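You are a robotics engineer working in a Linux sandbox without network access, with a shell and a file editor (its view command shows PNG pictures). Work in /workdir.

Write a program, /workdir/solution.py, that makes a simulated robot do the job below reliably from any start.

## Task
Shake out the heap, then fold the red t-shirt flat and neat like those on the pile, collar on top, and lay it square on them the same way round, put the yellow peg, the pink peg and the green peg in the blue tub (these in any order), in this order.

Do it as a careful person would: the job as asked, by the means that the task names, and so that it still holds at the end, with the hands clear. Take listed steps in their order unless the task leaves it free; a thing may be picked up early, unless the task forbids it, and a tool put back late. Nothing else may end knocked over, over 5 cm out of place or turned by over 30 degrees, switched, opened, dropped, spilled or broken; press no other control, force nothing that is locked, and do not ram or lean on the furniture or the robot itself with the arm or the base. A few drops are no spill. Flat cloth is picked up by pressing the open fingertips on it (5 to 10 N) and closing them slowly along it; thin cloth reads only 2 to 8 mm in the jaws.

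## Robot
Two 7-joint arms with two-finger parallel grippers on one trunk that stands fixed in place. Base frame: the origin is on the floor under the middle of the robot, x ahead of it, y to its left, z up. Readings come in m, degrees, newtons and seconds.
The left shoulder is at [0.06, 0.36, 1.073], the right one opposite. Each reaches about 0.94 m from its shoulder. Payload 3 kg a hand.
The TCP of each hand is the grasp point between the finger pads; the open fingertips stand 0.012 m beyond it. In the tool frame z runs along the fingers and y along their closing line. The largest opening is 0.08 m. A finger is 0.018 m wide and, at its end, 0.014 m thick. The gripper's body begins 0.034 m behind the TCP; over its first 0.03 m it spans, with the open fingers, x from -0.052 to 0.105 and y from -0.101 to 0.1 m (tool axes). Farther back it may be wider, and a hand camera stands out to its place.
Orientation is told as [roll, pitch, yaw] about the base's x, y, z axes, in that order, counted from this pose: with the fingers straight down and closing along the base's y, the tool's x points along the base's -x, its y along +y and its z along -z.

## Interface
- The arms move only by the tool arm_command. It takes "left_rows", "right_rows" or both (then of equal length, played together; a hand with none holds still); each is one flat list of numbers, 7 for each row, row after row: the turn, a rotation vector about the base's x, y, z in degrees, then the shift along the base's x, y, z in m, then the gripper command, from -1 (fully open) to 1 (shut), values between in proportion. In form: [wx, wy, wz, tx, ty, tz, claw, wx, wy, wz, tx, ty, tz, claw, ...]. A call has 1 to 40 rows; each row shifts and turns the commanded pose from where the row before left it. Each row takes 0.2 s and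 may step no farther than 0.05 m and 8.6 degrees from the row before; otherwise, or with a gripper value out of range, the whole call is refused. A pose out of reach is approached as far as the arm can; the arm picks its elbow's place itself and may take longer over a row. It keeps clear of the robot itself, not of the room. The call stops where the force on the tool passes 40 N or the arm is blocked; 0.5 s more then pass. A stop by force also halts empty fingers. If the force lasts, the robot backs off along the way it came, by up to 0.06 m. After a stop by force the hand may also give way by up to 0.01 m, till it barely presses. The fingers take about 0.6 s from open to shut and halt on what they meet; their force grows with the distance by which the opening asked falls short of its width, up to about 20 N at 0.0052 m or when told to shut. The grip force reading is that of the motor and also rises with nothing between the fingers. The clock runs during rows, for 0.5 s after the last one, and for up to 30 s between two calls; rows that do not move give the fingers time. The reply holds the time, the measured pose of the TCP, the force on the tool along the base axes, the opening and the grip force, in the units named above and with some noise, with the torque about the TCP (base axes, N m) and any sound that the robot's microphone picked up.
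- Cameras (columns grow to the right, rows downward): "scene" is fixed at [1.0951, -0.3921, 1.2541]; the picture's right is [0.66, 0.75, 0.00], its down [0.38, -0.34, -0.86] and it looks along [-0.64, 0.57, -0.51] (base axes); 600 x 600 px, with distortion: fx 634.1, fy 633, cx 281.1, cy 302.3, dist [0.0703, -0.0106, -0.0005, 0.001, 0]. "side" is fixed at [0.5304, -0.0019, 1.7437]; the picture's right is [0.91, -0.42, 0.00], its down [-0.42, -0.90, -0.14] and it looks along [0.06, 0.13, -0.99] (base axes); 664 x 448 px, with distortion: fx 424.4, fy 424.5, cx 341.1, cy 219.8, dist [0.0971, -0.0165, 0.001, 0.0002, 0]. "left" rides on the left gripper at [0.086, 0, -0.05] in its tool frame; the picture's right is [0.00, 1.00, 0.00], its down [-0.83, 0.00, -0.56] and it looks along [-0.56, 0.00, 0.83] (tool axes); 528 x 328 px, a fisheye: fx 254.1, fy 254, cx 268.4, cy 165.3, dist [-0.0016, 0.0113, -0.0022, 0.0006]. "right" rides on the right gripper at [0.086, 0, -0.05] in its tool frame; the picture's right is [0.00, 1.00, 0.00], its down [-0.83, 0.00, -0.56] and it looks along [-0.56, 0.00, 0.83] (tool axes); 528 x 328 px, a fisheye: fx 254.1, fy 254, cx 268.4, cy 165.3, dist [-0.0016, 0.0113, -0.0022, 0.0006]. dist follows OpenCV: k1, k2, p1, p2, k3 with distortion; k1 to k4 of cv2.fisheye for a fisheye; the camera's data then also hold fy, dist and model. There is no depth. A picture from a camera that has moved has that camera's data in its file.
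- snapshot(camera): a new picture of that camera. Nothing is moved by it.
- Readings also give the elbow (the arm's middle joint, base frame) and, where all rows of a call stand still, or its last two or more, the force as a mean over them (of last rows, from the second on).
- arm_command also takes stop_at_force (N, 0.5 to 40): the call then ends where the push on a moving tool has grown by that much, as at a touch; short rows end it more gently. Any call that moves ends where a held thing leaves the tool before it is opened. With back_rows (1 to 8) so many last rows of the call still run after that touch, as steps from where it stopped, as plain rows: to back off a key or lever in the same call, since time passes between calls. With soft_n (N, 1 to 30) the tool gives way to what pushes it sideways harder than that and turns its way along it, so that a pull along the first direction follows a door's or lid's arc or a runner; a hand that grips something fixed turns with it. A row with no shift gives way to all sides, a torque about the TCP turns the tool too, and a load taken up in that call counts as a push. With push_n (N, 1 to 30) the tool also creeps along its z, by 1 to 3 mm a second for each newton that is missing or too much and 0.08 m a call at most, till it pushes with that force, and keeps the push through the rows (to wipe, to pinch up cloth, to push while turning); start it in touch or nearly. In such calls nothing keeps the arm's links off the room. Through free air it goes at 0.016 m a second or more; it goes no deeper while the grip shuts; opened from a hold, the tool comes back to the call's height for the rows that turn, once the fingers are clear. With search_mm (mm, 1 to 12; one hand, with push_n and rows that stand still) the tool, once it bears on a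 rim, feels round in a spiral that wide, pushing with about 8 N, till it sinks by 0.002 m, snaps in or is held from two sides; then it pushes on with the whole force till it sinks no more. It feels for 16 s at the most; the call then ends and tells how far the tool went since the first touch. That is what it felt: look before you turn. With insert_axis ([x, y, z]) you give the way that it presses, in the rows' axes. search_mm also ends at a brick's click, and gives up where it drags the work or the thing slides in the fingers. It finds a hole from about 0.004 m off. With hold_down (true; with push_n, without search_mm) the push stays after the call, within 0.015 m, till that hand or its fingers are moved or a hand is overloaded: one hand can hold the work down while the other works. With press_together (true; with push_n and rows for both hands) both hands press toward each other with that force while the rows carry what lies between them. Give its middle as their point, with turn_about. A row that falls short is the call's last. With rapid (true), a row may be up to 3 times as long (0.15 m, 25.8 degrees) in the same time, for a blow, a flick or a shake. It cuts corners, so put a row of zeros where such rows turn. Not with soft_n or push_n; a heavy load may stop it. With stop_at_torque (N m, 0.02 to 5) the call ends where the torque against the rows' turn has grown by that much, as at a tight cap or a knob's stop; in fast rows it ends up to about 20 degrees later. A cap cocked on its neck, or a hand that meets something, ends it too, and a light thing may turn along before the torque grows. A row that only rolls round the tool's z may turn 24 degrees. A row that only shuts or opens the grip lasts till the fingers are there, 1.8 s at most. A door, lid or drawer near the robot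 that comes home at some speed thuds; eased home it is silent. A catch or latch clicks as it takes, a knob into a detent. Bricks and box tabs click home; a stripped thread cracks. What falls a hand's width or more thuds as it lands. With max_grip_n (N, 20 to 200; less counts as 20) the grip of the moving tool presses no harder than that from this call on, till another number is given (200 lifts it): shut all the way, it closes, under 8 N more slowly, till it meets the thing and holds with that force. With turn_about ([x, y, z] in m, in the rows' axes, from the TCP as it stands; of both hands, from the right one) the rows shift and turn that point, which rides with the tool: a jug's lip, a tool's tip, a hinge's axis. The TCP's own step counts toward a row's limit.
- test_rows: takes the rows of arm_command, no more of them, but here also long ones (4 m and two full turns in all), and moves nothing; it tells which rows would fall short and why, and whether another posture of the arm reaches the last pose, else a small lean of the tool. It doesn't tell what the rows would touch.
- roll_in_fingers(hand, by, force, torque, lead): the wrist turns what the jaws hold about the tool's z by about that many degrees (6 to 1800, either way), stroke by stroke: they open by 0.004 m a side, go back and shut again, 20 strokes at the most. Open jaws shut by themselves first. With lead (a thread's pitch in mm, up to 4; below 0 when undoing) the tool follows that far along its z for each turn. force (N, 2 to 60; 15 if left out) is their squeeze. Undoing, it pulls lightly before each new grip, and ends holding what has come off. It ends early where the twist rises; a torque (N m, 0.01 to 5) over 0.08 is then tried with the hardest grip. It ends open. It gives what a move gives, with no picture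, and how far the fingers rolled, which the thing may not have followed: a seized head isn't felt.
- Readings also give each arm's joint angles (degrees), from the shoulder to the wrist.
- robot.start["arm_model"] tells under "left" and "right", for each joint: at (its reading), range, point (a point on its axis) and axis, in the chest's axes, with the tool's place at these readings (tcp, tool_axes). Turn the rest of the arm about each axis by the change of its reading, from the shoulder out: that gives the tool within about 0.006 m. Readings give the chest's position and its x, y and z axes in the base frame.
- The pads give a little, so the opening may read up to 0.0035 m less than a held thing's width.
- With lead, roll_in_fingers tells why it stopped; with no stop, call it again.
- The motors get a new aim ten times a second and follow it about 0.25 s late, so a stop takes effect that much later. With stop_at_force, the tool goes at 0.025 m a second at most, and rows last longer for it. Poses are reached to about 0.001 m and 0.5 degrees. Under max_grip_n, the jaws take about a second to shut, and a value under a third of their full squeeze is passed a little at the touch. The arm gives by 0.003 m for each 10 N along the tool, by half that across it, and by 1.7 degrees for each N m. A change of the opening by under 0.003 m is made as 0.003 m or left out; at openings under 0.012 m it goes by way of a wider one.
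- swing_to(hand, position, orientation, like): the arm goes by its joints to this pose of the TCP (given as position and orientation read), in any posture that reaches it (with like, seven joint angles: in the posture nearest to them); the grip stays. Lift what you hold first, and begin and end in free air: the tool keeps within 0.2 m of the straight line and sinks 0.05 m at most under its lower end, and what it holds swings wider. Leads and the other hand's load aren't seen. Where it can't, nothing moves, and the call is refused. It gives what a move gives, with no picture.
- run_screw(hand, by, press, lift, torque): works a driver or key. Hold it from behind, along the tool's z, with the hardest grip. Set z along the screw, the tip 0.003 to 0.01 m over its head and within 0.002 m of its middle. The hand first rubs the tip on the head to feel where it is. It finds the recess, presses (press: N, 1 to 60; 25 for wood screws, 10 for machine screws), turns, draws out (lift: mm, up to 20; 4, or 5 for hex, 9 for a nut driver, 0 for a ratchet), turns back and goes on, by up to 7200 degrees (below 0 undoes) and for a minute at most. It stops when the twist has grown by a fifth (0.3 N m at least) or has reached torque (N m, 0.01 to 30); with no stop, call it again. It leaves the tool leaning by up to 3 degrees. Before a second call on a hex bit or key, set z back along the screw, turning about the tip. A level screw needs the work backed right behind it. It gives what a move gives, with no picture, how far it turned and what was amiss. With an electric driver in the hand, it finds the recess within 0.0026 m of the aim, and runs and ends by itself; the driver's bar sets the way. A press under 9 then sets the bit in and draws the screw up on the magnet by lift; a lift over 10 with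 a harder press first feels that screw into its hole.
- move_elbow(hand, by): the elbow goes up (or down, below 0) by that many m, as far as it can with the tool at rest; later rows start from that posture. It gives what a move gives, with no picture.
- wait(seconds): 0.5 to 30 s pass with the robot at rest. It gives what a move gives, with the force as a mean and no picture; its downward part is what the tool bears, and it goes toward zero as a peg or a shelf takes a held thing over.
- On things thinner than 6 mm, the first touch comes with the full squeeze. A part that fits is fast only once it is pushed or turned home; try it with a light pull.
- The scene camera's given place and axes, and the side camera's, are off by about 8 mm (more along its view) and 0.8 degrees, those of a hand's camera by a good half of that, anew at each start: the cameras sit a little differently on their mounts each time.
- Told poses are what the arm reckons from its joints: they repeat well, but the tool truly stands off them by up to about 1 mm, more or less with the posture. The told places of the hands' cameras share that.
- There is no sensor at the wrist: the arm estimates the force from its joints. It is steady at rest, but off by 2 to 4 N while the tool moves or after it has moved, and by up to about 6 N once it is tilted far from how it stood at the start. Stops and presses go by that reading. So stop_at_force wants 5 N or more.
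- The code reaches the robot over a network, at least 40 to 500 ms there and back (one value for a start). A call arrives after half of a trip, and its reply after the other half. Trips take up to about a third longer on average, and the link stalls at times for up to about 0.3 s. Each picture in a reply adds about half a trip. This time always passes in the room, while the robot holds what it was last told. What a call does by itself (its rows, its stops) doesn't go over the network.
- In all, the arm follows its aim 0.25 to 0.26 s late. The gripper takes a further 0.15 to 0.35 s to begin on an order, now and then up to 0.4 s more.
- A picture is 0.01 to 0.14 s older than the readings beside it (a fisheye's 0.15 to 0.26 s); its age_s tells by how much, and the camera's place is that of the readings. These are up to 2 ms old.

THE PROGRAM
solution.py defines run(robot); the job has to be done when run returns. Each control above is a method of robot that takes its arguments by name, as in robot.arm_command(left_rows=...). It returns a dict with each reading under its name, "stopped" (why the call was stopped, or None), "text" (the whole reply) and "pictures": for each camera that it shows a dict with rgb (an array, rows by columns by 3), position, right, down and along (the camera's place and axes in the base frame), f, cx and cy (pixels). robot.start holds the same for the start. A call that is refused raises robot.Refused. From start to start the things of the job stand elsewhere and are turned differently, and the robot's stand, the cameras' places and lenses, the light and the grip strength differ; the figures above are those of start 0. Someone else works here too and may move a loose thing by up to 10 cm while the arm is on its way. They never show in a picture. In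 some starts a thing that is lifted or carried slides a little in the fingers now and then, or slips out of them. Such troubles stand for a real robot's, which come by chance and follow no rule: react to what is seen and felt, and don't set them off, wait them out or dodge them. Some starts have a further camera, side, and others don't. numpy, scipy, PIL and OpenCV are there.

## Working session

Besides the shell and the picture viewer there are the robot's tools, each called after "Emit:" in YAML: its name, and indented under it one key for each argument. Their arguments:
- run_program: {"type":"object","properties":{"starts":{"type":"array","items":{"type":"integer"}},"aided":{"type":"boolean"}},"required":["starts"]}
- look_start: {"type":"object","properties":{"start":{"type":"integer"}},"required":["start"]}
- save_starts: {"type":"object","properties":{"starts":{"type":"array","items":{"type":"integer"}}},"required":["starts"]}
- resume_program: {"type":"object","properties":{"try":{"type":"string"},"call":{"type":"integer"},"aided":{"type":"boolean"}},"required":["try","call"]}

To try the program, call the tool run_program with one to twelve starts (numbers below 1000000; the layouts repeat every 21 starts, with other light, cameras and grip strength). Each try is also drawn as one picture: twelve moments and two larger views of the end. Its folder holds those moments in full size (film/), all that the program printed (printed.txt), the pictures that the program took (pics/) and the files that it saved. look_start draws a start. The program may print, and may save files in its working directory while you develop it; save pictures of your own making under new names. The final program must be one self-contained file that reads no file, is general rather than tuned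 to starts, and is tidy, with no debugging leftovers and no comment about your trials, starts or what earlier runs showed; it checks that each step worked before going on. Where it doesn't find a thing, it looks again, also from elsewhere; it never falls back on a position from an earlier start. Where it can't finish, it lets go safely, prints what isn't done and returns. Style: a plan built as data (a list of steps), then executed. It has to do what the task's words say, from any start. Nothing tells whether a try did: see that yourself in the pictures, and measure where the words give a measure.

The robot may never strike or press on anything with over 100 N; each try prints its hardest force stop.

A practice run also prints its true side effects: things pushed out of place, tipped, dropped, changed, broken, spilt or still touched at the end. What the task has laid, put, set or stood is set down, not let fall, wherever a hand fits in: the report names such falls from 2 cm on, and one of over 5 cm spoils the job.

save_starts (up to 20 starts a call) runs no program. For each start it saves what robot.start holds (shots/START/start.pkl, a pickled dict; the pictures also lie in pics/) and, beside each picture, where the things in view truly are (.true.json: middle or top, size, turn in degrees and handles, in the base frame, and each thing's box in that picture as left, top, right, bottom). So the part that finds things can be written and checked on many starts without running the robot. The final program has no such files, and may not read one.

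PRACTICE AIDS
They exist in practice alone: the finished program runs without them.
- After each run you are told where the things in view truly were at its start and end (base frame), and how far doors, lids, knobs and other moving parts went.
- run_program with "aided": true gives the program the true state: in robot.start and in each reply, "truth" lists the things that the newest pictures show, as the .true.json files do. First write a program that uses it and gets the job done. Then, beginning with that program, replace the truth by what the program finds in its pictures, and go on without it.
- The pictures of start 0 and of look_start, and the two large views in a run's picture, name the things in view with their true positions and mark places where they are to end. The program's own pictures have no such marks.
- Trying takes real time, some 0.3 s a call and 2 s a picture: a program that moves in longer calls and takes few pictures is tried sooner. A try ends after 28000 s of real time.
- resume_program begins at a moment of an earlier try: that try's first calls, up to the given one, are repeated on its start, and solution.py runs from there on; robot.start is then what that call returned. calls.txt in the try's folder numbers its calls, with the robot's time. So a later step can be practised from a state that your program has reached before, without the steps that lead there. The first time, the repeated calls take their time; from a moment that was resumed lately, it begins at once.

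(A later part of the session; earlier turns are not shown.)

View /workdir/dev/m.jpg

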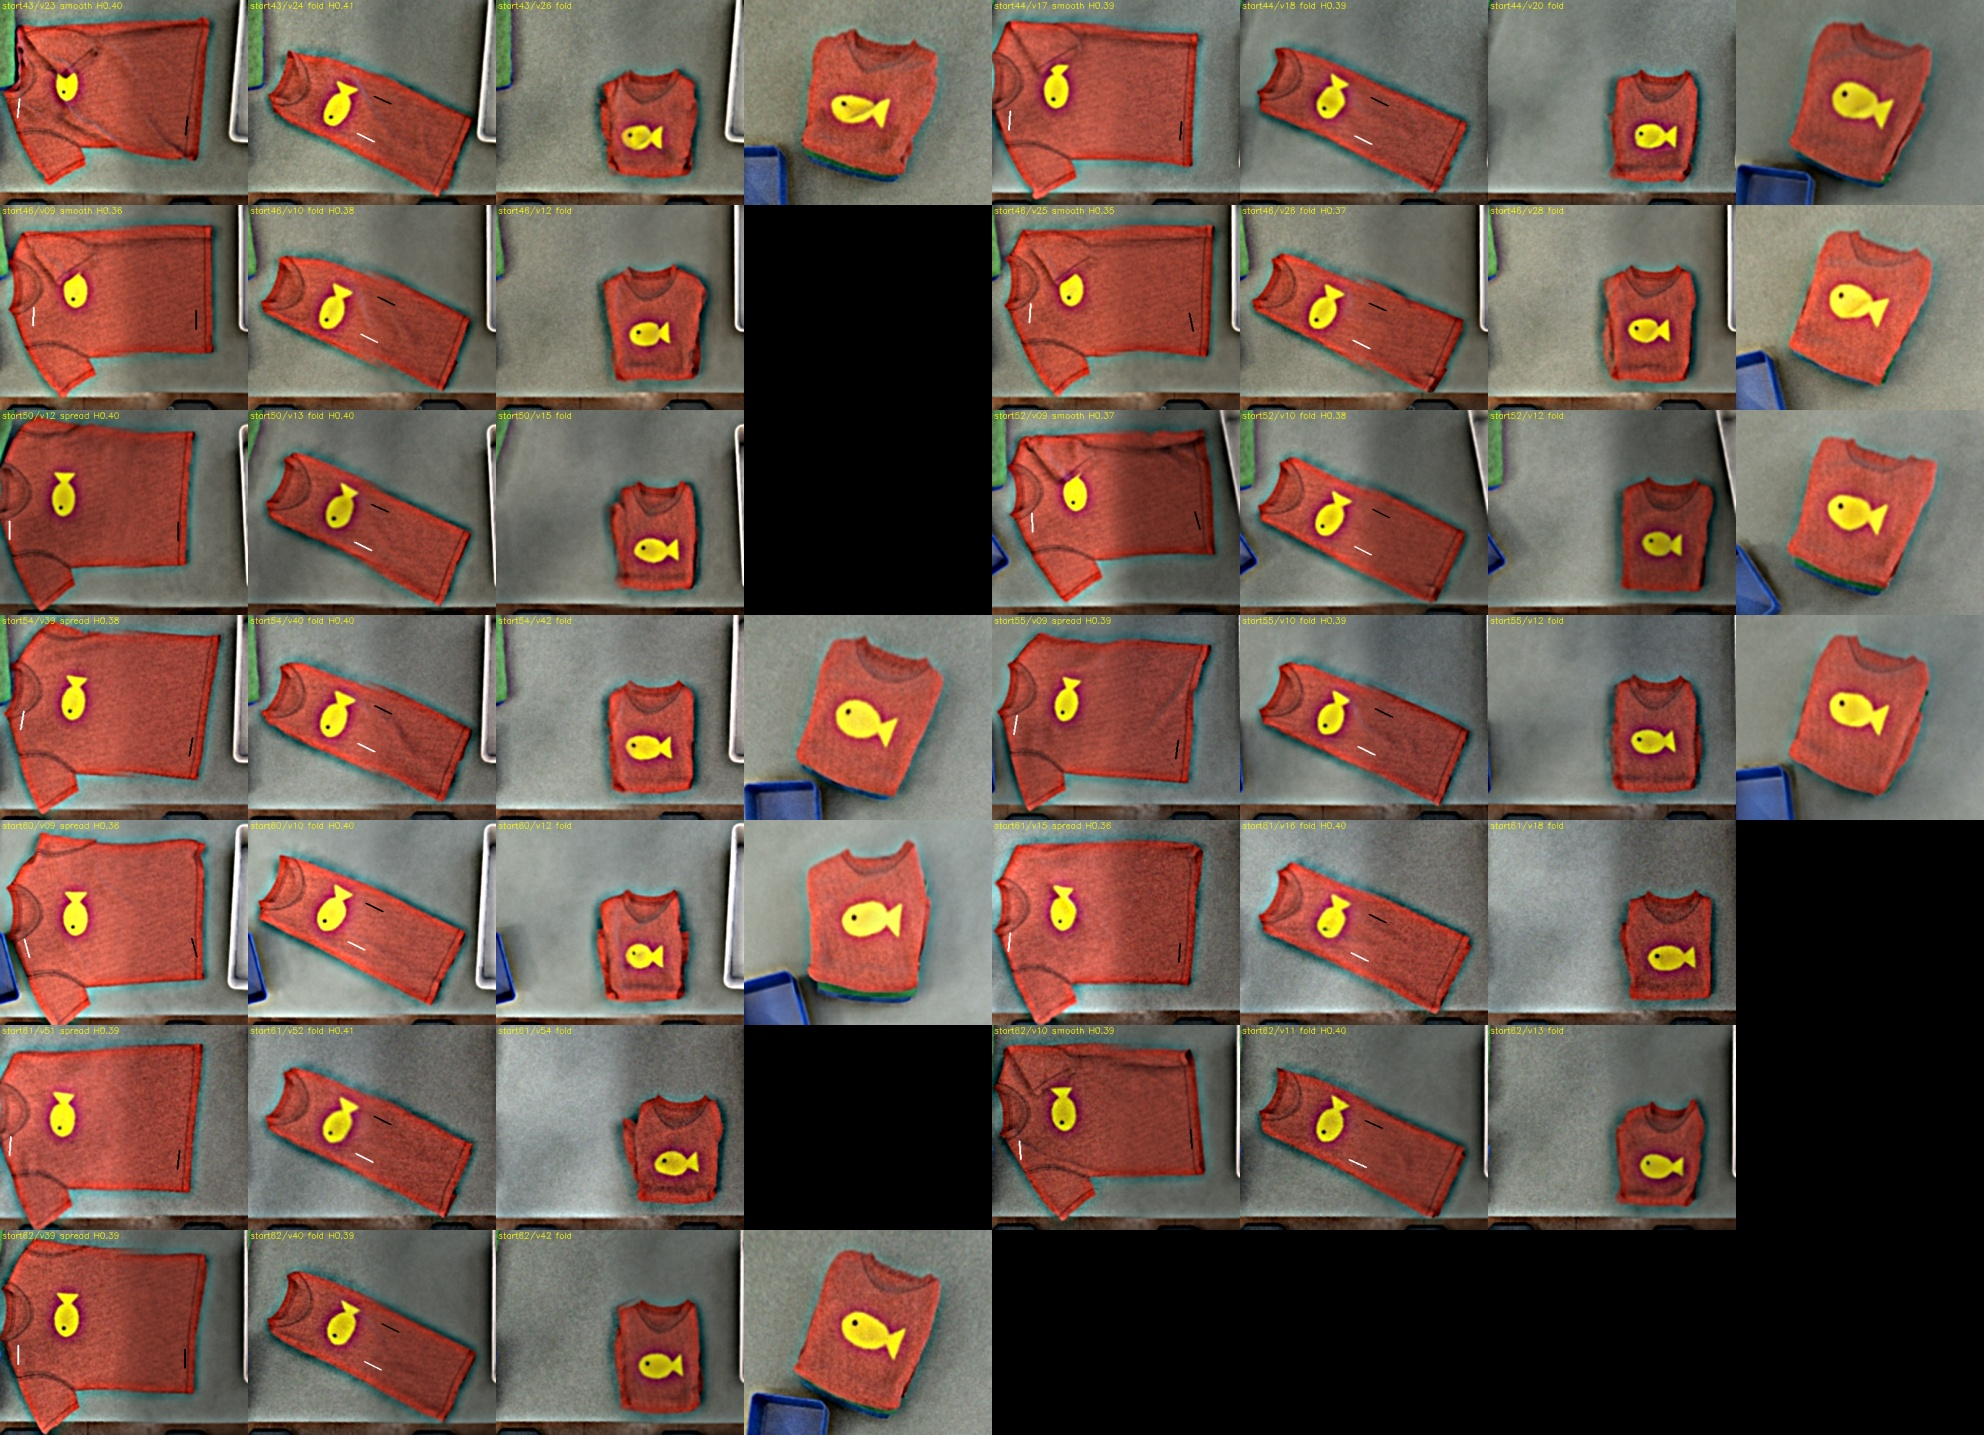

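```bash
cd /workdir && cat src/c_view.py src/d_pattern.py src/e_station.py
```

```text
# -------------------------------------------------------------------- vision

CELL = 0.002
MAP_X = np.arange(0.30, 1.20, CELL)
MAP_Y = np.arange(-0.80, 0.80, CELL)
MAP_XY = np.stack(np.meshgrid(MAP_X, MAP_Y, indexing="ij"), axis=-1)
# Colours as (hue from, hue to, least strength) in the plane of log(R/G), log(B/G),
# counted from the table's own colour.
COLOURS = {"red": (-23, 11, 0.30), "pink": (12, 55, 0.35), "yellow": (-100, -58, 0.45),
           "green": (-165, -112, 0.18), "blue": (100, 160, 0.35)}


def cell_of(xy):
    """Column and row of a place in a map."""
    return ((np.asarray(xy)[..., :2] - (MAP_X[0], MAP_Y[0])) / CELL)[..., ::-1]


def place_of(cell):
    return np.asarray(cell)[..., ::-1] * CELL + (MAP_X[0], MAP_Y[0])


def sample(grid, xy):
    cell = cell_of(xy)
    return ndimage.map_coordinates(grid.astype(np.float32, copy=False), [cell[..., 1], cell[..., 0]],
                                   order=1, mode="nearest")


def disc(radius):
    size = 2 * int(round(radius / CELL)) + 1
    return cv2.getStructuringElement(cv2.MORPH_ELLIPSE, (size, size))


def opened(mask, radius):
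    return cv2.morphologyEx(mask.astype(np.uint8), cv2.MORPH_OPEN, disc(radius)) > 0


def closed(mask, radius):
    return cv2.morphologyEx(mask.astype(np.uint8), cv2.MORPH_CLOSE, disc(radius)) > 0


def grown(mask, radius):
    return cv2.dilate(mask.astype(np.uint8), disc(radius)) > 0


def largest(mask):
    labels, count = ndimage.label(mask)
    return labels == np.bincount(labels[mask]).argmax() if count else mask


def area(mask):
    return mask.sum() * CELL ** 2


def pieces(mask):
    labels, count = ndimage.label(mask)
    return [labels == k + 1 for k in range(count)]


def middle(mask):
    return MAP_XY[mask].mean(axis=0)


def outline(mask):
    contours, _ = cv2.findContours(mask.astype(np.uint8), cv2.RETR_EXTERNAL, cv2.CHAIN_APPROX_NONE)
    return place_of(max(contours, key=len)[:, 0])


def rectangle(mask, near):
    """Middle, heading (within 45 degrees of near) and size of the least rectangle round a mask."""
    centre, size, angle = cv2.minAreaRect(outline(mask).astype(np.float32) * 1000)
    if abs(wrap(angle - near, period=180)) > 45:
        size, angle = size[::-1], angle + 90
    return np.array(centre) / 1000, wrap(angle, near, 180), np.array(size) / 1000


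def long_axis(mask):
    return heading(np.linalg.eigh(np.cov(MAP_XY[mask].T))[1][:, 1])


def rim_points(at, size):
    """Points all round the rectangles of this size at these places (x, y, heading)."""
    own = np.array([p for k in np.linspace(-0.5, 0.5, 13) for p in ((k, -0.5), (k, 0.5), (-0.5, k), (0.5, k))]) * size
    at = np.asarray(at)[..., None, :]
    return at[..., :2] + own[:, :1] * towards(at[..., 2]) + own[:, 1:] * towards(at[..., 2] + 90)


def polygon(points):
    """The map of the least convex shape round these points."""
    mask = np.zeros(MAP_XY.shape[:2], np.uint8)
    return cv2.fillConvexPoly(mask, cv2.convexHull(np.round(cell_of(points)).astype(np.int32)), 1) > 0


class View:
    """One picture, with its camera in the table's frame and its pixels sorted by colour."""

    def __init__(self, picture, frame, hidden_by=()):
        back = turn(-frame)
        self.picture = picture
        self.position = back @ picture["position"]
        self.axes = back @ np.column_stack([picture[k] for k in ("right", "down", "along")])
        self.fisheye = picture.get("model") == "fisheye"
        self.rgb = cv2.GaussianBlur(picture["rgb"].astype(np.float32), (0, 0), 0.7)
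        log = np.log(self.rgb + 8)
        chroma = log[..., [0, 2]] - log[..., [1]]
        self.clear = self._clear_pixels(hidden_by)
        greyish = self.clear & (np.abs(chroma - (-0.05, -0.04)).max(axis=2) < 0.1) & (self.rgb[..., 1] > 60)
        greenest = greyish & (chroma[..., 0] <= np.percentile(chroma[greyish, 0], 50)) if greyish.any() else greyish
        self.chroma = chroma - (np.median(chroma[greenest], axis=0) if greenest.any() else 0.0)
        self.brightness = self.rgb[..., 0] / min(np.percentile(self.rgb[greenest, 0], 90) if greenest.any() else 255, 225)
        self.hue = np.degrees(np.arctan2(self.chroma[..., 1], self.chroma[..., 0]))
        self.strength = np.linalg.norm(self.chroma, axis=2)

    def _clear_pixels(self, balls):
        """The pixels that show neither a hand camera's own fingers nor the other arm."""
        rows, columns = self.rgb.shape[:2]
        clear = np.ones((rows, columns), np.uint8)
        if self.fisheye:
            v, u = np.mgrid[:rows, :columns]
            across = (u - self.picture["cx"]) / self.picture["f"]
            down = (v - self.picture["cy"]) / self.picture["f"]
            clear[(np.hypot(across, down) > 1.05) | (down > 0.52) | ((down > 0.21) & (np.abs(across) > 0.33))] = 0
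        for *centre, radius in balls:
            ray = np.array(centre) - self.position
            if ray @ self.axes[:, 2] > 0.02 and np.linalg.norm(ray) > radius * 1.2:
                a = unit(np.cross(ray, (0.1, 0.2, 1.0)))
                b = unit(np.cross(ray, a))
                rim = [centre + 1.15 * radius * (a * np.cos(t) + b * np.sin(t)) for t in np.arange(0, 6.28, 0.4)]
                cv2.fillConvexPoly(clear, np.clip(self.pixel(rim), -5000, 5000).astype(np.int32), 0)
        return clear > 0

    def pixel(self, points):
        x, y, z = np.moveaxis((np.asarray(points) - self.position) @ self.axes, -1, 0)
        k = self.picture.get("dist", np.zeros(5))
        if self.fisheye:
            r = np.hypot(x, y) + 1e-9
            t = np.arctan2(r, z)
            scale = t * np.polyval([k[3], k[2], k[1], k[0], 1.0], np.minimum(t, 1.5) ** 2) / r
        else:
            z = np.maximum(z, 1e-3)
            r2 = np.minimum((x * x + y * y) / (z * z), 2.0)
            scale = (1 + k[0] * r2 + k[1] * r2 * r2) / z
        return np.stack([self.picture["cx"] + self.picture["f"] * x * scale,
                         self.picture["cy"] + self.picture.get("fy", self.picture["f"]) * y * scale], axis=-1)

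    def colour(self, name):
        low, high, least = COLOURS[name]
        return (self.hue > low) & (self.hue < high) & (self.strength > least) & self.clear

    def redness(self, low, high):
        """The pixels that are redder than the table by so much: pale things, too, stand out by this."""
        red = cv2.GaussianBlur(self.chroma[..., 0], (0, 0), 1.5)
        return (red > low) & (red < high) & self.clear

    def from_above(self, z, *images):
        """The images as maps of the level z."""
        uv = self.pixel(np.dstack([MAP_XY, np.full(MAP_XY.shape[:2], z)])).astype(np.float32)
        maps = [cv2.remap(image.astype(np.float32), uv, None, cv2.INTER_LINEAR) for image in images]
        return [m > 0.5 if image.dtype == bool else m for m, image in zip(maps, images)]


def common_part(views, z, pixels):
    """The map of what some view shows as pixels(view) at the level z, and no view shows otherwise."""
    some, denied = np.zeros((2, *MAP_XY.shape[:2]), bool)
    for view in views:
        shown, clear = view.from_above(z, pixels(view), view.clear)
        some |= shown
        denied |= clear & ~shown
    return some & ~denied


def footprint(views, low, high, pixels):
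    """The map of a thing with upright sides between two levels."""
    return common_part(views, low, pixels) & common_part(views, high, pixels)


def near_edge(views, z):
    """Heading and distance of the straight line that has the table beyond it and none before it."""
    off, on = (sum(view.from_above(z, view.redness(*limits))[0].astype(np.float32) for view in views)
               for limits in ((0.05, 9.0), (-0.05, 0.05)))
    distances, along = np.arange(0.3, 0.8, CELL), np.arange(-0.6, 0.6, 0.01)

    def best(angle):
        xy = distances[:, None, None] * towards(angle) + along[:, None] * towards(angle + 90)
        before, beyond = (sample(np.pad(grid[1:-1, 1:-1], 1), xy) for grid in (off, on))
        score = sum((np.roll(before, k, axis=0) * np.roll(beyond, -k, axis=0)).sum(axis=1) for k in (1, 2, 3, 5))
        return score[5:-5].max(), angle, distances[5 + score[5:-5].argmax()]

    rough = max(best(angle) for angle in range(-60, 61, 2))[1]
    score, angle, distance = max(best(rough + more) for more in np.arange(-1.5, 1.6, 0.25))
    if score < 60:
        raise Trouble("the table's edge is not to be seen")
    return angle, distance


def pale_pixels(view):
    """What is white or beige, and so redder or much brighter than the table."""
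    pale = view.redness(0.055, 0.25) | (view.brightness > 1.12) & view.clear
    return ndimage.binary_opening(pale & ~ndimage.binary_dilation(view.strength > 0.3, iterations=5))


def shirt_pixels(view):
    """The red cloth with its print."""
    red = ndimage.binary_opening(view.colour("red"))
    warm = (view.hue > -100) & (view.hue < 0) & (view.strength > 0.6) & view.clear
    return ndimage.binary_fill_holes(ndimage.binary_propagation(red, mask=red | warm))


def shirt_map(views, z):
    return largest(opened(common_part(views, z, shirt_pixels), 0.004))


# ------------------------------------------------------------ shirt's pattern

LENGTH, HALF_WIDTH = 0.42, 0.156
# The corners of one half of the flat shirt: (down from the collar, out from the middle).
CUFF, HEM = (0.111, 0.251), (LENGTH, HALF_WIDTH)
CORNERS = ((0.016, 0.025), (0.0, 0.05), (0.043, 0.145), CUFF, (0.189, 0.203), (0.184, 0.163), HEM)
# Stretches of that outline: (down from, down to, out from, out to).
PARTS = {"shoulder": (0.0, 0.05, -0.07, 0.15), "sleeve": (0.0, 0.2, 0.04, 0.26), "hem": (0.31, LENGTH, 0.02, 0.17)}


def pattern_outline(step=0.012):
    """Points round the flat shirt, and the outward normal at each."""
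    half = np.array(CORNERS)
    corners = np.vstack([half, half[::-1] * (1, -1)])
    points, normals = [], []
    for a, b in zip(corners, np.roll(corners, -1, axis=0)):
        count = max(2, int(round(np.linalg.norm(b - a) / step)))
        points += [a + (b - a) * (k + 0.5) / count for k in range(count)]
        normals += [unit((a[1] - b[1], b[0] - a[0]))] * count
    return np.array(points), np.array(normals)


PATTERN, PATTERN_NORMALS = pattern_outline()


def signed_distance(mask):
    inside, outside = (cv2.distanceTransform(m.astype(np.uint8), cv2.DIST_L2, 5) for m in (mask, ~mask))
    return (outside - inside) * CELL


class Lie:
    """The pattern with its collar at origin and its hem to the heading down, laid over the cloth's outline."""

    def __init__(self, distance, origin, down):
        self.distance, self.origin, self.down = distance, np.asarray(origin), down

    @classmethod
    def of(cls, mask, about, within):
        """The lie, with down near a heading, in which most of the two outlines agree."""
        distance = signed_distance(mask)
        guesses = cls.guesses(mask, range(about - within, about + within, 4))
        return max((cls(distance, *guess).fitted() for guess in guesses), key=cls.agreement)

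    @staticmethod
    def guesses(mask, headings, count=6, bin_size=0.006):
        """The origins and headings for which most pairs of outline points vote."""
        edge = outline(mask)[::2]
        facing = heading(np.roll(edge, -2, axis=0) - np.roll(edge, 2, axis=0))
        facing += 90 if sample(mask, edge + 0.005 * towards(facing + 90)).mean() < 0.5 else -90
        found = []
        for down in headings:
            i, k = np.nonzero(np.abs(wrap(facing[:, None] - heading(PATTERN_NORMALS) - down)) < 14)
            cells = np.round((edge[i] - PATTERN[k] @ turn(down)[:2, :2].T) / bin_size).astype(int)
            low = cells.min(axis=0)
            votes = np.zeros(np.ptp(cells, axis=0) + 1, np.float32)
            np.add.at(votes, tuple((cells - low).T), 1)
            votes = cv2.blur(votes, (3, 3))
            found.append((votes.max(), (np.unravel_index(votes.argmax(), votes.shape) + low) * bin_size, down))
        guesses = []
        for _, origin, down in sorted(found, key=lambda f: -f[0]):
            if all(abs(wrap(down - other)) > 10 for _, other in guesses):
                guesses.append((origin, down))
        return guesses[:count]

    def place(self, down, out):
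        return self.origin + np.stack([down, out], axis=-1) @ turn(self.down)[:2, :2].T

    def agreement(self, chosen=slice(None), tolerance=0.008):
        """The share of the chosen points of the pattern that lie on the cloth's outline."""
        inner, outer = (sample(self.distance, self.place(*(PATTERN[chosen] + step * PATTERN_NORMALS[chosen]).T))
                        for step in (-0.005, 0.005))
        return np.mean(np.exp(-((inner + outer) / 2 / tolerance) ** 2) * np.clip((outer - inner) / 0.008, 0, 1))

    def fitted(self, chosen=slice(None), shift=(0.0, 0.0)):
        """The lie near this one in which the chosen points agree best; the search begins so far off."""
        pivot = PATTERN[chosen].mean(axis=0)
        there = self.place(*pivot)

        def moved(by):
            return Lie(self.distance, there + by[:2] - turn(self.down + by[2])[:2, :2] @ pivot, self.down + by[2])

        simplex = np.append(shift, 0.0) + np.vstack([np.zeros(3), np.diag([0.01, 0.01, 4.0])])
        return moved(optimize.minimize(lambda by: 60 * by[:2] @ by[:2] - moved(by).agreement(chosen), simplex[0],
                                       method="Nelder-Mead", options={"initial_simplex": simplex, "maxfev": 100}).x)

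    def part(self, name, side, least=0.68):
        """The lie of one part of the shirt on this side of its middle, or None if that part is not smooth."""
        top, bottom, inner, outer = PARTS[name]
        down, out = PATTERN[:, 0], PATTERN[:, 1] * side
        chosen = (down > top - 1e-6) & (down < bottom + 1e-6) & (out > inner) & (out < outer)
        lie = max((self.fitted(chosen, shift) for shift in ((0, 0), (0.025, 0), (-0.025, 0), (0, 0.025), (0, -0.025))),
                  key=lambda lie: lie.agreement(chosen))
        note('  PART', name, side, round(lie.agreement(chosen), 2), lie.origin, round(lie.down), 'of', self.origin, round(self.down))  #dev
        return lie if lie.agreement(chosen) > least and abs(lie.down - self.down) < 20 else None



# ------------------------------------------------------------------- station

EDGE_ROUNDING = 0.007            # the flat top begins this far behind the edge that is seen
USUAL_TABLE_TOP = 0.74           # good enough to look by, until the top has been felt
BASKET_HEIGHT, TUB_HEIGHT, PILE_HEIGHT, STACK_HEIGHT = 0.09, 0.05, 0.042, 0.075
TUB_SIZE, PILE_SIZE = np.array([0.14, 0.12]), np.array([0.229, 0.189])


class Station:
    """The robot at its table: what it has seen there, and how it keeps clear of it."""

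    def __init__(self, robot):
        self.robot, self.arms = robot, Arms(robot)
        self.top = USUAL_TABLE_TOP
        self.edge = None
        self.lane = None             # right and left bound of the free stretch round the heap
        self.things = {}             # name: (map, height)
        self.heights = np.zeros(MAP_XY.shape[:2], np.float32)
        self.views = []              # those of the last look,
        self.shirt = None            # and the map of the shirt in them
        self.holds = {}              # hand: its yaw when the cloth that it holds runs along y to the other hand
        self.pile = self.home = None  # where the pile is, and where it belongs
        self.under_shirt = None      # the pile's place less the shirt's, once that lies on it

    @property
    def mid(self):
        return float(np.mean(self.lane))

    # -- looking

    def view(self, camera):
        picture = self.robot.snapshot(camera=camera)["pictures"][camera]
        in_the_way = [self.arms.balls(h, self.arms.pose(h)) for h in HANDS if h != camera]
        return View(picture, self.arms.frame, np.vstack(in_the_way))

    def lookout(self, hand):
        return self.arms.leaning(hand, (self.edge + 0.16, self.mid + 0.2 * SIDE[hand]), self.top + 0.43, -90 * SIDE[hand])

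    def aside(self, hand):
        return pose((self.edge + 0.03, self.mid + 0.36 * SIDE[hand]), self.top + 0.38, -60 * SIDE[hand])

    def look(self, hands=HANDS):
        """Look at the lane from its sides."""
        self.arms.move({h: self.lookout(h) for h in hands}, speed=0.24, gaps=dict.fromkeys(hands, FULL_GAP), rest=1)
        self.views = [self.view(h) for h in hands]
        self.shirt = shirt_map(self.views, self.top + 0.006)
        dump('look', self, self.shirt)  #dev

    def look_over(self, hand, xy, yaw, height=0.36):
        """Look down on a place with one hand."""
        p = self.arms.leaning(hand, np.asarray(xy) - 0.3 * height * towards(yaw), self.top + height, yaw)
        self.arms.move({hand: p}, rest=1)
        self.views = [self.view(hand)]
        dump('over', self)  #dev
        return self.views

    # -- keeping clear

    def chart(self, name, mask, height):
        self.things[name] = mask, height
        self.heights = self.heights_without()

    def unchart(self, name):
        self.things.pop(name, None)
        self.heights = self.heights_without()

    def heights_without(self, *left_out):
        return np.max([grown(m, 0.012) * np.float32(h) for name, (m, h) in self.things.items() if name not in left_out], axis=0)

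    def free(self, xy):
        """Whether these places are on the bare table."""
        return (sample(self.heights, xy) == 0) & (np.asarray(xy)[..., 0] > self.edge + 0.012)

    def clears(self, p, heights=None):
        """Whether the hand's body is above the table and the things on it at these poses."""
        under = p[..., None, :3] + UNDERSIDE @ np.swapaxes(tool_axes(p), -1, -2)
        return (under[..., 2] > self.top + sample(self.heights if heights is None else heights, under) + 0.004).all(axis=-1)

    def leaves_room(self, hand, p):
        """Whether the hand can come down to this pose with the other arm where it is."""
        other = {OTHER[hand]: self.arms.pose(OTHER[hand])}
        return all(self.arms.room_between({hand: shifted(p, dz=dz), **other}) > 0.03 for dz in (0.0, 0.07, 0.14))

    def grasp_poses(self, hand, xy, z, axis, slack, most_roll):
        """Poses, best first with their costs, that close across the axis give or take slack degrees."""
        off, flip, pitch, roll = np.array(list(itertools.product(
            range(-slack, slack + 1, 15), (0, 180), (0, -10, 10, -18, 18, -24), range(-most_roll, most_roll + 1, 4)))).T
        yaw = self.arms.unwound(hand, xy, axis + off + flip)
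        poses = pose(np.broadcast_to(xy, (len(yaw), 2)), z, yaw, towards(yaw) * pitch[:, None] + towards(yaw + 90) * roll[:, None])
        costs = abs(off) / 45 + abs(pitch) / 20 + (roll / 5) ** 2 + abs(yaw + 60 * SIDE[hand]) / 120
        best = {}
        for i in sorted(np.flatnonzero(self.arms.reaches(hand, poses) & self.clears(poses)), key=costs.__getitem__):
            best.setdefault(yaw[i], (costs[i], poses[i]))
        return list(best.values())

    # -- survey

    def find_table(self):
        arms = self.arms
        arms.frame = 0.0
        arms.move({h: pose((0.42, 0.22 * SIDE[h]), self.top + 0.46, 0.0) for h in HANDS},
                  gaps=dict.fromkeys(HANDS, FULL_GAP), rest=1)
        self.views = [self.view(h) for h in HANDS]
        dump('first', self)  #dev
        arms.frame, edge = near_edge(self.views, self.top)
        self.edge = edge + EDGE_ROUNDING
        heap = shirt_map([View(view.picture, arms.frame) for view in self.views], self.top + 0.02)
        if area(heap) < 0.005:
            heap = shirt_map([self.view("scene")], self.top + 0.03)
        if area(heap) < 0.005:
            raise Trouble("the red t-shirt is not to be seen")
        self.lane = middle(heap)[1] + np.array([-0.3, 0.3])
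        note('TABLE', arms.frame, self.edge, self.lane)  #dev

    def find_lane(self):
        """Chart what stands to either side of the shirt, as the hand above that side sees its top."""
        self.arms.move({h: pose((self.edge + 0.03, self.mid + 0.27 * SIDE[h]), self.top + 0.44, 0.0) for h in HANDS},
                       gaps=dict.fromkeys(HANDS, FULL_GAP), rest=1)
        self.views = [self.view(h) for h in HANDS]
        self.shirt = shirt_map(self.views, self.top + 0.006)
        if area(self.shirt) < 0.005:
            raise Trouble("the red t-shirt is not to be seen")
        self.chart_sides(*self.views)
        dump('lane', self, self.shirt)  #dev
        note('LANE', self.lane, self.lane[1] - self.lane[0])  #dev

    def chart_sides(self, left, right):
        on_table = (MAP_XY[..., 0] > self.edge + 0.02) & (MAP_XY[..., 0] < self.edge + 0.5)
        pale = common_part([right], self.top + BASKET_HEIGHT, pale_pixels)
        low = common_part([left], self.top + 0.045, lambda view: view.colour("green") | view.colour("blue"))
        found = {"basket": (ndimage.binary_fill_holes(closed(pale & on_table & (MAP_XY[..., 1] < self.mid), 0.03)), BASKET_HEIGHT + 0.008, 0.02),
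                 "low things": (closed(low & on_table, 0.006), TUB_HEIGHT, 0.015)}
        covered = grown(self.shirt, 0.03) & (self.heights > 0)
        self.things = {name: (mask & covered, height) for name, (mask, height) in self.things.items()}
        for name, (mask, height, least) in found.items():
            self.chart(name, opened(mask, least) | self.things.get(name, [False])[0], height)
        taken = MAP_Y[np.any([mask[MAP_X < self.edge + 0.36] for mask, _ in self.things.values()], axis=(0, 1))]
        self.lane = np.array([taken[taken < self.mid].max(initial=self.mid - 0.3),
                              taken[taken > self.mid].min(initial=self.mid + 0.3)])

    def feel_top(self):
        arms = self.arms
        places = MAP_XY[~grown(self.shirt | (self.heights > 0), 0.11) & (MAP_XY[..., 0] > self.edge + 0.03)]
        xy = places[np.linalg.norm(places - (self.edge, self.mid - 0.1), axis=1).argmin()]
        p = arms.leaning("right", xy, self.top + TIP + 0.025, 90.0)
        arms.move({"right": [shifted(p, dz=0.12), p]}, gaps={"right": 0.02})
        if arms.feel("right", shifted(p, dz=-0.06), speed=0.009) < 0.003:
            raise Trouble("the table's top was not felt")
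        self.top = arms.pose("right")[2] - TIP
        note('TOP', self.top)  #dev
        arms.move({"right": shifted(p, dz=0.12)})


def survey(station):
    station.find_table()
    station.find_lane()
    station.feel_top()
```

```bash
cd /workdir && cat src/f_cloth.py
```

```text
# -------------------------------------------------------------- holding cloth

LEAST_CLOTH = 0.0016             # the jaws read more than this while they hold cloth
CLAMP_SPAN = 0.095               # between the hands when both pinch the same fold


def holds_cloth(station, hand):
    return station.arms.gap[hand] == 0 and station.arms.opening(hand) > LEAST_CLOTH


def check_holds(station, hands):
    for hand in hands:
        if not holds_cloth(station, hand):
            raise Trouble(f"the {hand} hand has no cloth")


def pinch(station, poses, gap, push=7):
    """Press the open fingertips on the cloth and close them along it."""
    arms = station.arms
    arms.move({h: [shifted(p, dz=0.12), shifted(p, dz=0.03), shifted(p, dz=0.012)] for h, p in poses.items()},
              speed=(0.24, 0.2, 0.06), gaps=dict.fromkeys(poses, gap))
    arms.move(poses, speed=0.012, stop_at_force=6)
    if arms.jaws(dict.fromkeys(poses, 0.0), wait_rows=4, push_n=push):
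        arms.jaws(dict.fromkeys(poses, 0.0))


def pinch_ends(station, grasps, gap, push=7):
    """Pinch at each hand's pose, and farther in after a miss; the heading beside it is that in which the cloth runs."""
    missed = list(grasps)
    for deeper in (0.0, 0.008, 0.016):
        pinch(station, {h: shifted(grasps[h][0], *deeper * towards(grasps[h][1])) for h in missed}, gap, push + 150 * deeper)
        missed = [h for h in missed if not holds_cloth(station, h)]
        if not missed:
            break
        release(station, missed)
    check_holds(station, grasps)
    station.holds.update({h: p[3] + wrap(-inward - 90 * SIDE[h]) for h, (p, inward) in grasps.items()})


def cloth_grasps(station, hand, xy, axis, gap, slack):
    """Costs and poses, best first, that pinch across the axis with both fingertips on the bare table's cloth."""
    return [(cost, p) for cost, p in station.grasp_poses(hand, xy, station.top + TIP, axis, slack, 8)
            if station.free(xy + np.outer((-1, 1), towards(p[3] + 90)) * gap / 2).all()]


def end_grasp(station, hand, score, gap=0.06, inward=None):
    """The grasp at the shirt's end that scores highest of those that the hand can get at, or None."""
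    usable = largest(station.shirt & station.free(MAP_XY))
    ends = outline(usable) if usable.any() else []
    while len(ends):
        end = ends[score(ends).argmax()]
        into = heading(middle(usable & (np.linalg.norm(MAP_XY - end, axis=2) < 0.05)) - end)
        runs = into if inward is None else inward
        for _, p in cloth_grasps(station, hand, end + 0.022 * towards(into), runs, gap, 90):
            if station.leaves_room(hand, p):
                return p, runs
        ends = ends[np.linalg.norm(ends - end, axis=1) > 0.02]
    return None


def take(station, hand, score, gap=0.06, inward=None):
    grasp = end_grasp(station, hand, score, gap, inward)
    if grasp is None:
        raise Trouble(f"the {hand} hand can't get at the shirt")
    note('TAKE', hand, *grasp)  #dev
    pinch_ends(station, {hand: grasp}, gap)


def nearness(place):
    return lambda ends: -np.linalg.norm(ends - place, axis=1)


def release(station, hands):
    arms = station.arms
    arms.jaws({h: max(arms.gap[h], 0.04) for h in hands})
    arms.move({h: shifted(arms.pose(h), dz=0.1 * (arms.pose(h)[2] < station.top + 0.25)) for h in hands}, speed=0.15)


def holding(station, hand, xy, height, facing=0.0):
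    """The pose in which a hand holds its end of the cloth over this place, clear of what stands there."""
    arms = station.arms
    yaw = arms.yaw_within_range(hand, xy, station.holds[hand] + facing)
    height = max(height, sample(station.heights, [xy])[0] + 0.03)
    for rise, tilt in itertools.product((0.0, 0.015, 0.03, 0.06), (0, 10, 20, 30)):
        p = arms.leaning(hand, xy, station.top + height + rise, yaw,
                         least=np.clip(50 * (height - 0.2), 0, 25), besides=-tilt * towards(yaw))
        if station.clears(p):
            break
    return p


def abreast(station, centre, width, height, facing=0.0):
    """Both hands with the cloth between them, on a line at right angles to the heading facing."""
    return {h: holding(station, h, centre + towards(facing + 90 * SIDE[h]) * width / 2, height, facing) for h in HANDS}


def astride(station, centre, facing, height, roll=0.0, most_lean=70.0):
    """Both hands close together on one fold, splayed so that the arms have room; None if they can't be."""
    arms, options = station.arms, {h: [] for h in HANDS}
    for hand, splay in itertools.product(HANDS, range(4, 27, 2)):
        outward = towards(facing + 90 * SIDE[hand])
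        p = arms.leaning(hand, centre + outward * CLAMP_SPAN / 2, station.top + height, facing - 90 * SIDE[hand],
                         least=roll, besides=-outward * splay, out=facing)
        lean = p[4:] @ towards(facing)
        if lean < most_lean + 0.1 and arms.reaches(hand, p) and station.clears(p):
            options[hand].append(((splay - 16) ** 2 / 20 + lean / 2, p))
    best, least = None, np.inf
    for (cost, left), (more, right) in sorted(itertools.product(*options.values()), key=lambda o: o[0][0] + o[1][0]):
        if cost + more < least:
            room = arms.room_between({"left": left, "right": right})
            if room > -0.003 and cost + more + 300 * max(0.008 - room, 0) < least:
                best, least = {"left": left, "right": right}, cost + more + 300 * max(0.008 - room, 0)
    return best


def carry(station, pairs, speed):
    """Move both hands, which hold the cloth, through these pairs of poses."""
    if None in pairs:
        raise Trouble("the hands can't go there together")
    station.arms.move({h: [pair[h] for pair in pairs] for h in HANDS}, speed=speed)
    check_holds(station, HANDS)


def hang(station, drop, slack):
    """Lift the cloth, which then hangs down by drop, draw it taut and shake it; returns the hands' distance."""
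    arms, centre, height = station.arms, np.array([station.edge + 0.12, station.mid]), drop + 0.13
    width = max(np.linalg.norm(arms.pose("left")[:3] - arms.pose("right")[:3]) - 0.02, 0.26)
    carry(station, [{h: shifted(arms.pose(h), dz=0.08) for h in HANDS}, abreast(station, centre, width, height)], 0.2)
    arms.move({h: shifted(arms.pose(h), dy=SIDE[h] * (0.62 - width) / 2) for h in HANDS}, speed=0.025, stop_at_force=5)
    width = arms.pose("left")[1] - arms.pose("right")[1] - slack
    carry(station, [abreast(station, centre, width, height)], 0.1)
    arms.shake(HANDS, strokes=2, depth=0.085)
    note('HANG', width, _spy[0].own())  #dev
    return width


def let_go(station):
    """Lay down whatever the hands hold, well on the table, and lift them clear."""
    arms, place = station.arms, np.array([station.edge + 0.17, station.mid])
    holders = [h for h in HANDS if holds_cloth(station, h)]
    for hand in set(HANDS) - set(holders):
        with contextlib.suppress(Trouble):
            release(station, [hand])
            arms.move({hand: station.aside(hand)})
    with contextlib.suppress(Trouble):
        if len(holders) == 1:
            arms.move({h: [shifted(arms.pose(h), dz=0.1), holding(station, h, place, 0.58), holding(station, h, place, 0.09)]
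                       for h in holders}, speed=0.18)
        elif holders:
            way = np.append(place, station.top + 0.11) - (arms.pose("left") + arms.pose("right"))[:3] / 2
            arms.move({h: [shifted(arms.pose(h), *way[:2], max(way[2], 0.0)), shifted(arms.pose(h), *way)] for h in holders}, speed=0.15)
    for hand in holders:
        with contextlib.suppress(Trouble):
            release(station, [hand])


# ------------------------------------------------------ shaking out, spreading

SLANT, BACK_SLANT = -8, 20       # the hands' line is turned so far as they lay the shirt away from or towards the robot
DIAGONAL = 38                    # between the shirt's middle line and that from a cuff to the hem's other corner


def print_on(station, level=0.01):
    """The map of the print on the shirt's chest, as far as it shows."""
    return common_part(station.views, station.top + level, lambda view: view.colour("yellow")) & grown(station.shirt, 0.02)


def trail(station, hand):
    """Shake the shirt from one hand and draw it out over the table; the other hand takes its far end."""
    arms, other = station.arms, OTHER[hand]

    def over(x, y, height):
        return holding(station, hand, (station.edge + x, station.mid + SIDE[hand] * y), height)

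    def farthest(ends):
        return -SIDE[hand] * ends[:, 1]

    for _ in range(3):
        arms.move({hand: [shifted(arms.pose(hand), dz=0.12), over(0.14, -0.1, 0.62)], other: [station.aside(other)] * 2})
        check_holds(station, [hand])
        arms.shake([hand])
        arms.move({hand: [over(0.14, -0.13, 0.52), over(0.12, 0.2, 0.18), over(0.11, 0.27, 0.16)]}, speed=0.2)
        check_holds(station, [hand])
        station.look([other])
        if end_grasp(station, other, farthest):
            return take(station, other, farthest)
        put_down(station, hand)
        arms.move({other: station.aside(other)})
        station.look([hand])
        take(station, hand, farthest)
    raise Trouble("the shirt does not hang long enough for both hands")


def put_down(station, hand):
    low = holding(station, hand, (station.edge + 0.12, station.mid + SIDE[hand] * 0.17), 0.06)
    if station.leaves_room(hand, low):
        station.arms.move({hand: low})
    release(station, [hand])


def lay_across(station, free):
    """Lay the shirt down from the two ends held; the hand named lets go and looks."""
    width = hang(station, 0.33, slack=0.03)
    y = station.mid - np.clip(np.ptp(station.lane) / 2 - 0.055 - (width - 0.06) / 2, -0.05, 0.0)
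    carry(station, [abreast(station, np.array([station.edge + x, y + aside]), width - less, height, SLANT) for x, aside, height, less in
                    ((0.02, 0.02, 0.32, 0.0), (0.08, 0.02, 0.24, 0.0), (0.28, 0.0, 0.12, 0.02), (0.31, 0.0, 0.08, 0.06))], 0.16)
    release(station, [free])
    station.look([free])


def open_hem(station):
    """The lie of the hem's right corner, if the shirt lies open from its cuffs; or None."""
    if area(station.shirt) < 0.08:
        return None
    lie = Lie.of(station.shirt, 180 + SLANT, 32)
    return lie.part("hem", -1, least=0.75) and lie.part("hem", 1, least=0.75)


def near_sleeve(station):
    """The nearer hand and the lie of the near sleeve, if the shirt lies open from a cuff and the hem; or None."""
    if area(station.shirt) < 0.06:
        return None
    lies = {h: Lie.of(station.shirt, SLANT + SIDE[h] * DIAGONAL, 20) for h in HANDS}
    hand = max(HANDS, key=lambda h: lies[h].agreement())
    sleeve = lies[hand].part("sleeve", SIDE[hand], least=0.74)
    return sleeve and (hand, sleeve)


def keep_end(station, hand):
    """See to it that this hand alone holds the shirt, by the end on its side."""
    if not holds_cloth(station, hand):
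        take(station, hand, lambda ends: SIDE[hand] * ends[:, 1] + 0.5 * ends[:, 0], 0.05)
        station.arms.move({hand: holding(station, hand, station.arms.pose(hand)[:2], 0.06)}, speed=0.12)
    if holds_cloth(station, OTHER[hand]):
        release(station, [OTHER[hand]])


def shake_out(station):
    """Hang the shirt from one far end after another, till it hangs open from its cuffs."""
    clear_lane(station)
    centre, free = middle(station.shirt), "left"
    station.arms.move({"left": station.aside("left")})
    take(station, "right", lambda ends: -nearness(centre)(ends) - 2 * np.maximum(ends[:, 0] - station.edge - 0.26, 0))
    trail(station, "right")
    put_down(station, "right")
    trail(station, "left")
    for _ in range(8):
        lay_across(station, free)
        if open_hem(station):
            return
        hand, sleeve = near_sleeve(station) or (None, None)
        if sleeve:
            keep_end(station, OTHER[hand])
            take(station, hand, nearness(sleeve.place(CUFF[0], (CUFF[1] + 0.02) * SIDE[hand])), 0.05, sleeve.down - 90 * SIDE[hand])
        else:
            release(station, [OTHER[free]])
            station.arms.move({"right": station.aside("right")})
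            take(station, "left", lambda ends: -ends[:, 0])
            trail(station, "left")
        free = "right" if sleeve else "left"
    raise Trouble("the shirt does not hang open")


def bare_shoulder(station):
    """Change from the right cuff to the hem, and lay the shirt towards the robot: its free shoulder then lies on top."""
    hem = open_hem(station)
    keep_end(station, "left")
    take(station, "right", nearness(hem.place(LENGTH + 0.03, HALF_WIDTH + 0.03)), 0.04, hem.down + 180 + DIAGONAL)
    width = hang(station, 0.33, slack=0.03)
    end = np.array([station.edge + 0.025, station.lane[1] - 0.02 - 0.47 * width])
    carry(station, [abreast(station, end + d * towards(BACK_SLANT), width - less, height, BACK_SLANT) for d, height, less in
                    ((0.29, 0.4, 0.0), (0.29, 0.32, 0.0), (0.22, 0.23, 0.0), (0.04, 0.09, 0.01), (0.0, 0.04, 0.02))], 0.16)
    release(station, ["left"])
    station.look(["left"])


def far_shoulder(station):
    """The lie of the far shoulder, if it lies smooth and the right hand has the hem; or None."""
    if area(station.shirt) < 0.05 or not holds_cloth(station, "right"):
        return None
    lie = Lie.of(station.shirt, BACK_SLANT - 90 - DIAGONAL, 24)
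    return lie.part("sleeve", 1) and lie.part("shoulder", 1)


def lay_by_side(station, shoulder, side):
    """With a corner of the hem in the right hand, take the shoulder of that side too, and lay the shirt away from the robot."""
    poses = [p for _, p in cloth_grasps(station, "left", shoulder.place(0.058, 0.136 * side), shoulder.down, 0.04, 90)
             if station.leaves_room("left", p)]
    if not poses:
        raise Trouble("the left hand can't get at the shoulder")
    note('TAKE shoulder', poses[0])  #dev
    pinch_ends(station, {"left": (poses[0], shoulder.down)}, 0.04)
    width, room = hang(station, 0.39, slack=0.012), signed_distance(station.heights > 0)
    if width < 0.29:
        raise Trouble("the shirt hangs twisted")

    def roominess(y):
        lie = Lie(None, (station.edge + 0.225, y), -90)
        collar, hem = sample(room, lie.place((0.035, LENGTH - 0.018), (-STRIP_WIDTH / 2,) * 2))
        return min(collar, hem - 0.015, sample(room, lie.place(*PATTERN.T)).min() + 0.04, 0.055) + 0.05 * y

    y = max(station.mid + np.arange(0.15, 0.3, 0.005), key=roominess) - (LENGTH - 0.016) + width / 2
    note('LAY', y, width, station.lane)  #dev
    carry(station, [abreast(station, np.array([station.edge + x, y]), width, height)
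                    for x, height in ((-0.04, 0.46), (-0.04, 0.39), (0.13, 0.25), (0.295, 0.085), (0.345, 0.03))], 0.16)
    release(station, HANDS)
    station.look()


def spread(station):
    lay_by_side(station, far_shoulder(station), 1)


def near_side(station):
    """The lies of the near shoulder and of the hem (or None), if that sleeve is smooth and the collar to the left; or None."""
    if area(station.shirt) < 0.06:
        return None
    lie = Lie.of(station.shirt, -90, 28)
    sleeve = lie.part("sleeve", -1)
    return (lie.part("shoulder", -1) or sleeve, lie.part("hem", -1)) if sleeve and abs(sleeve.down + 90) < 35 else None


def face_up(station):
    """Turn the shirt over by its near side, till it lies smooth with its chest up."""
    for _ in range(3):
        lies = near_side(station)
        if lies is None or fold_line(station):
            return
        shoulder, hem = lies
        take(station, "right", nearness((hem or shoulder).place(LENGTH + 0.1, -HALF_WIDTH - 0.1)), 0.04, shoulder.down + 180)
        lay_by_side(station, shoulder, -1)


# ------------------------------------------------------------------- folding

PRINT_DOWN = 0.15                # the print's middle, under the collar
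STRIP_WIDTH, STRIP_SKEW = 0.174, 25.0
STRIP_TAPER = 0.014              # it is made narrower at the collar, where it widens again as it hangs
STRIP_SIZE = np.array([0.435, STRIP_WIDTH + 0.004])
TOP_HALF = 0.234                 # from the collar to the fold across the chest
# The hands' way as they lay a packet down: how far beyond its middle, and how high.
PACKET_WAY = ((0.125, 0.27), (0.125, 0.23), (0.015, 0.131), (-0.02, 0.091), (-0.05, 0.06), (-0.065, 0.045), (-0.08, 0.03))


def fold_line(station):
    """The hands' grasps at the ends of the near fold line, if the shirt lies smooth with its chest up; or None."""
    chest, grasps = print_on(station), {}
    shoulder, hem = area(chest) > 0.001 and near_side(station) or (None, None)
    if hem is None:
        return None
    ends = shoulder.place(0.015, (STRIP_TAPER - STRIP_WIDTH) / 2), hem.place(LENGTH, -STRIP_WIDTH / 2)
    line = ends[1] - ends[0]
    print_at = (middle(chest) - ends[0]) @ turn(heading(line))[:2, :2]
    note('FLAT', area(chest), np.linalg.norm(line), heading(line), print_at)  #dev
    if not 0.385 < np.linalg.norm(line) < 0.43 or (np.abs(print_at - (0.128, 0.073)) > (0.02, 0.028)).any():
        return None
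    for hand, end, inward in zip(HANDS, ends, heading(line) + np.array([0, 180])):
        options = [(cost + 80 * depth, p) for depth in (0.018, 0.028, 0.04)
                   for cost, p in cloth_grasps(station, hand, end + depth * towards(inward), inward, 0.045, 15)]
        if not options:
            return None
        grasps[hand] = min(options, key=lambda option: option[0])[1], inward
    return grasps


def strip_place(station):
    """The middle of a skewed strip that lies clear of things, and that both hands can pinch across."""
    room = signed_distance(station.heights > 0)
    places = [np.array([station.edge + x, station.mid + y, 90 - STRIP_SKEW]) for x in (0.17, 0.185) for y in np.arange(-0.05, 0.051, 0.01)]
    for at in sorted(places, key=lambda at: 0.05 * np.hypot(at[0] - station.edge, at[1] - station.mid)
                     - min(sample(room, rim_points(at, STRIP_SIZE)).min(), 0.012)):
        if astride(station, at[:2] + (0.008, 0.0), at[2], TIP + 0.006, most_lean=0):
            return at[:2]
    raise Trouble("there is no place for the folded shirt")


def fold_sides(station):
    """Lift the shirt along one fold line, so that this side falls under, and lay it down over the other."""
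    grasps, centre, facing = fold_line(station), strip_place(station), -STRIP_SKEW
    note('FOLD', grasps, centre)  #dev
    pinch_ends(station, grasps, 0.045, push=9)
    width = hang(station, 0.34, slack=0.012)
    onward = -towards(facing)
    crease, rest = centre - onward * (STRIP_WIDTH / 2 + 0.002), STRIP_WIDTH - 0.007
    way = ((0.18, 0.42), (0.16, 0.34), (0.0, rest + 0.015), (-0.03, rest + 0.01), (0.01, rest - 0.005),
           (rest / 2 - 0.01, rest / 2 + 0.02), (rest - 0.03, 0.045), (rest - 0.01, 0.03))
    pairs = [abreast(station, crease + onward * d, width, height, facing) for d, height in way]
    for pair, (d, height) in zip(pairs, way):
        pair["left"][:3] -= STRIP_TAPER * np.append(onward * (np.clip(d / rest, 0, 1) - 0.5), min(height / rest, 1))
    carry(station, pairs, [0.2] + [0.12] * 7)
    release(station, HANDS)
    station.look()


def folded_shape(station, level, about, print_at):
    """Middle, heading (near about) and size of the shirt, if it fills a rectangle with the print so far from its middle."""
    shirt, chest = shirt_map(station.views, station.top + level), print_on(station, level)
    if area(chest) < 0.0015 or area(shirt) < 0.02:
        return None
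    centre, angle, size = rectangle(shirt, about)
    off = (middle(chest) - centre) @ turn(angle)[:2, :2] - (print_at, 0.0)
    note('SHAPE', centre, angle, size, 'fill', round(area(shirt) / size.prod(), 3), 'print', off, round(area(chest), 4))  #dev
    return (centre, angle, size) if area(shirt) / size.prod() > 0.82 and (np.abs(off) < (0.035, 0.021)).all() else None


def strip_shape(station):
    shape = folded_shape(station, 0.01, 90 - STRIP_SKEW, STRIP_SIZE[0] / 2 - PRINT_DOWN)
    return shape if shape and (np.abs(shape[2] - STRIP_SIZE) < (0.035, 0.022)).all() else None


def sticking_out(station, level, centre, angle, size):
    """How far anything stands out from the packet's sides or its fold."""
    shirt, out, along = shirt_map(station.views, station.top + level), np.arange(0.04, 0.15, 0.001), np.linspace(-0.45, 0.45, 31)
    edges = [0.001 * sample(shirt, centre + out[:, None, None] * towards(angle + side)
                            + length * along[:, None] * towards(angle + side + 90)).sum(axis=0)
             for side, length in ((90, size[0]), (180, size[1]), (270, size[0]))]
    note('OUT', np.max(edges, axis=1) - np.median(edges, axis=1))  #dev
    return (np.max(edges, axis=1) - np.median(edges, axis=1)).max()


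def packet_shape(station, level, about):
    shape = folded_shape(station, level + 0.018, about, -0.02)
    neat = shape and (np.abs(shape[2] - PILE_SIZE) < 0.025).all() and sticking_out(station, level + 0.018, *shape) < 0.015
    return shape if neat else None


def packet_way(station, centre, facing, level=0.0):
    """The pairs of poses that lay a packet down with its middle here and its collar to the heading facing."""
    return [astride(station, centre + d * towards(facing), facing, level + height) for d, height in PACKET_WAY]


def fold_grasp(station, fold, facing, level, roll):
    return astride(station, fold, facing, level + TIP + 0.006, roll, most_lean=roll + 2.5)


def lift_packet(station, fold, facing, level, gap, roll, goal):
    """Pinch the shirt with both hands across this place, lift it so that it hangs doubled, and bring it to a goal."""
    arms, poses = station.arms, fold_grasp(station, fold, facing, level, roll)
    if poses is None:
        raise Trouble("both hands can't get at the fold")
    note('ASTRIDE', poses, arms.room_between(poses))  #dev
    arms.move({h: shifted(p, *(0.03 * towards(facing + 90 * SIDE[h]) - (0.04, 0.0)), 0.2) for h, p in poses.items()},
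              gaps=dict.fromkeys(HANDS, gap))
    pinch(station, poses, gap, push=11)
    check_holds(station, HANDS)
    clear = np.array([max(fold[0], station.edge + 0.16), fold[1]])
    turning = [astride(station, clear + (goal[0] - clear) * k ** 2, facing + (goal[1] - facing) * min(1.5 * k, 1), goal[2])
               for k in (0.0, 0.22, 0.44, 0.67)]
    carry(station, [{h: shifted(p, dz=0.1) for h, p in poses.items()}, *turning], 0.12)
    shot(station, 'hang')  #dev


def lay_packet(station, way):
    carry(station, way, [0.12] + [0.1] * (len(way) - 1))
    release(station, HANDS)


def fold_in_half(station):
    """Lift the strip across its middle, and lay it down at the near right with the collar half on top."""
    centre, collar, size = strip_shape(station)
    first = max(min(station.lane[1] - 0.125, 0.11) - 0.235, station.lane[0] + 0.115)
    for y in np.arange(first, station.mid + 0.01, 0.01):
        place = np.array([station.edge + 0.138, y])
        way = packet_way(station, place, 0.0)
        if None not in way and fold_grasp(station, place - (0.095, 0.012), 0.0, 0.0, 4.0):
            break
    else:
        raise Trouble("there is no room to lay it down")
    note('PACKET PLACE', place)  #dev
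    lift_packet(station, centre + towards(collar) * (size[0] / 2 - TOP_HALF), collar, 0.0, 0.07, 0.0, (place + (0.1, 0.0), 0.0, 0.295))
    lay_packet(station, way)
    station.look()
```

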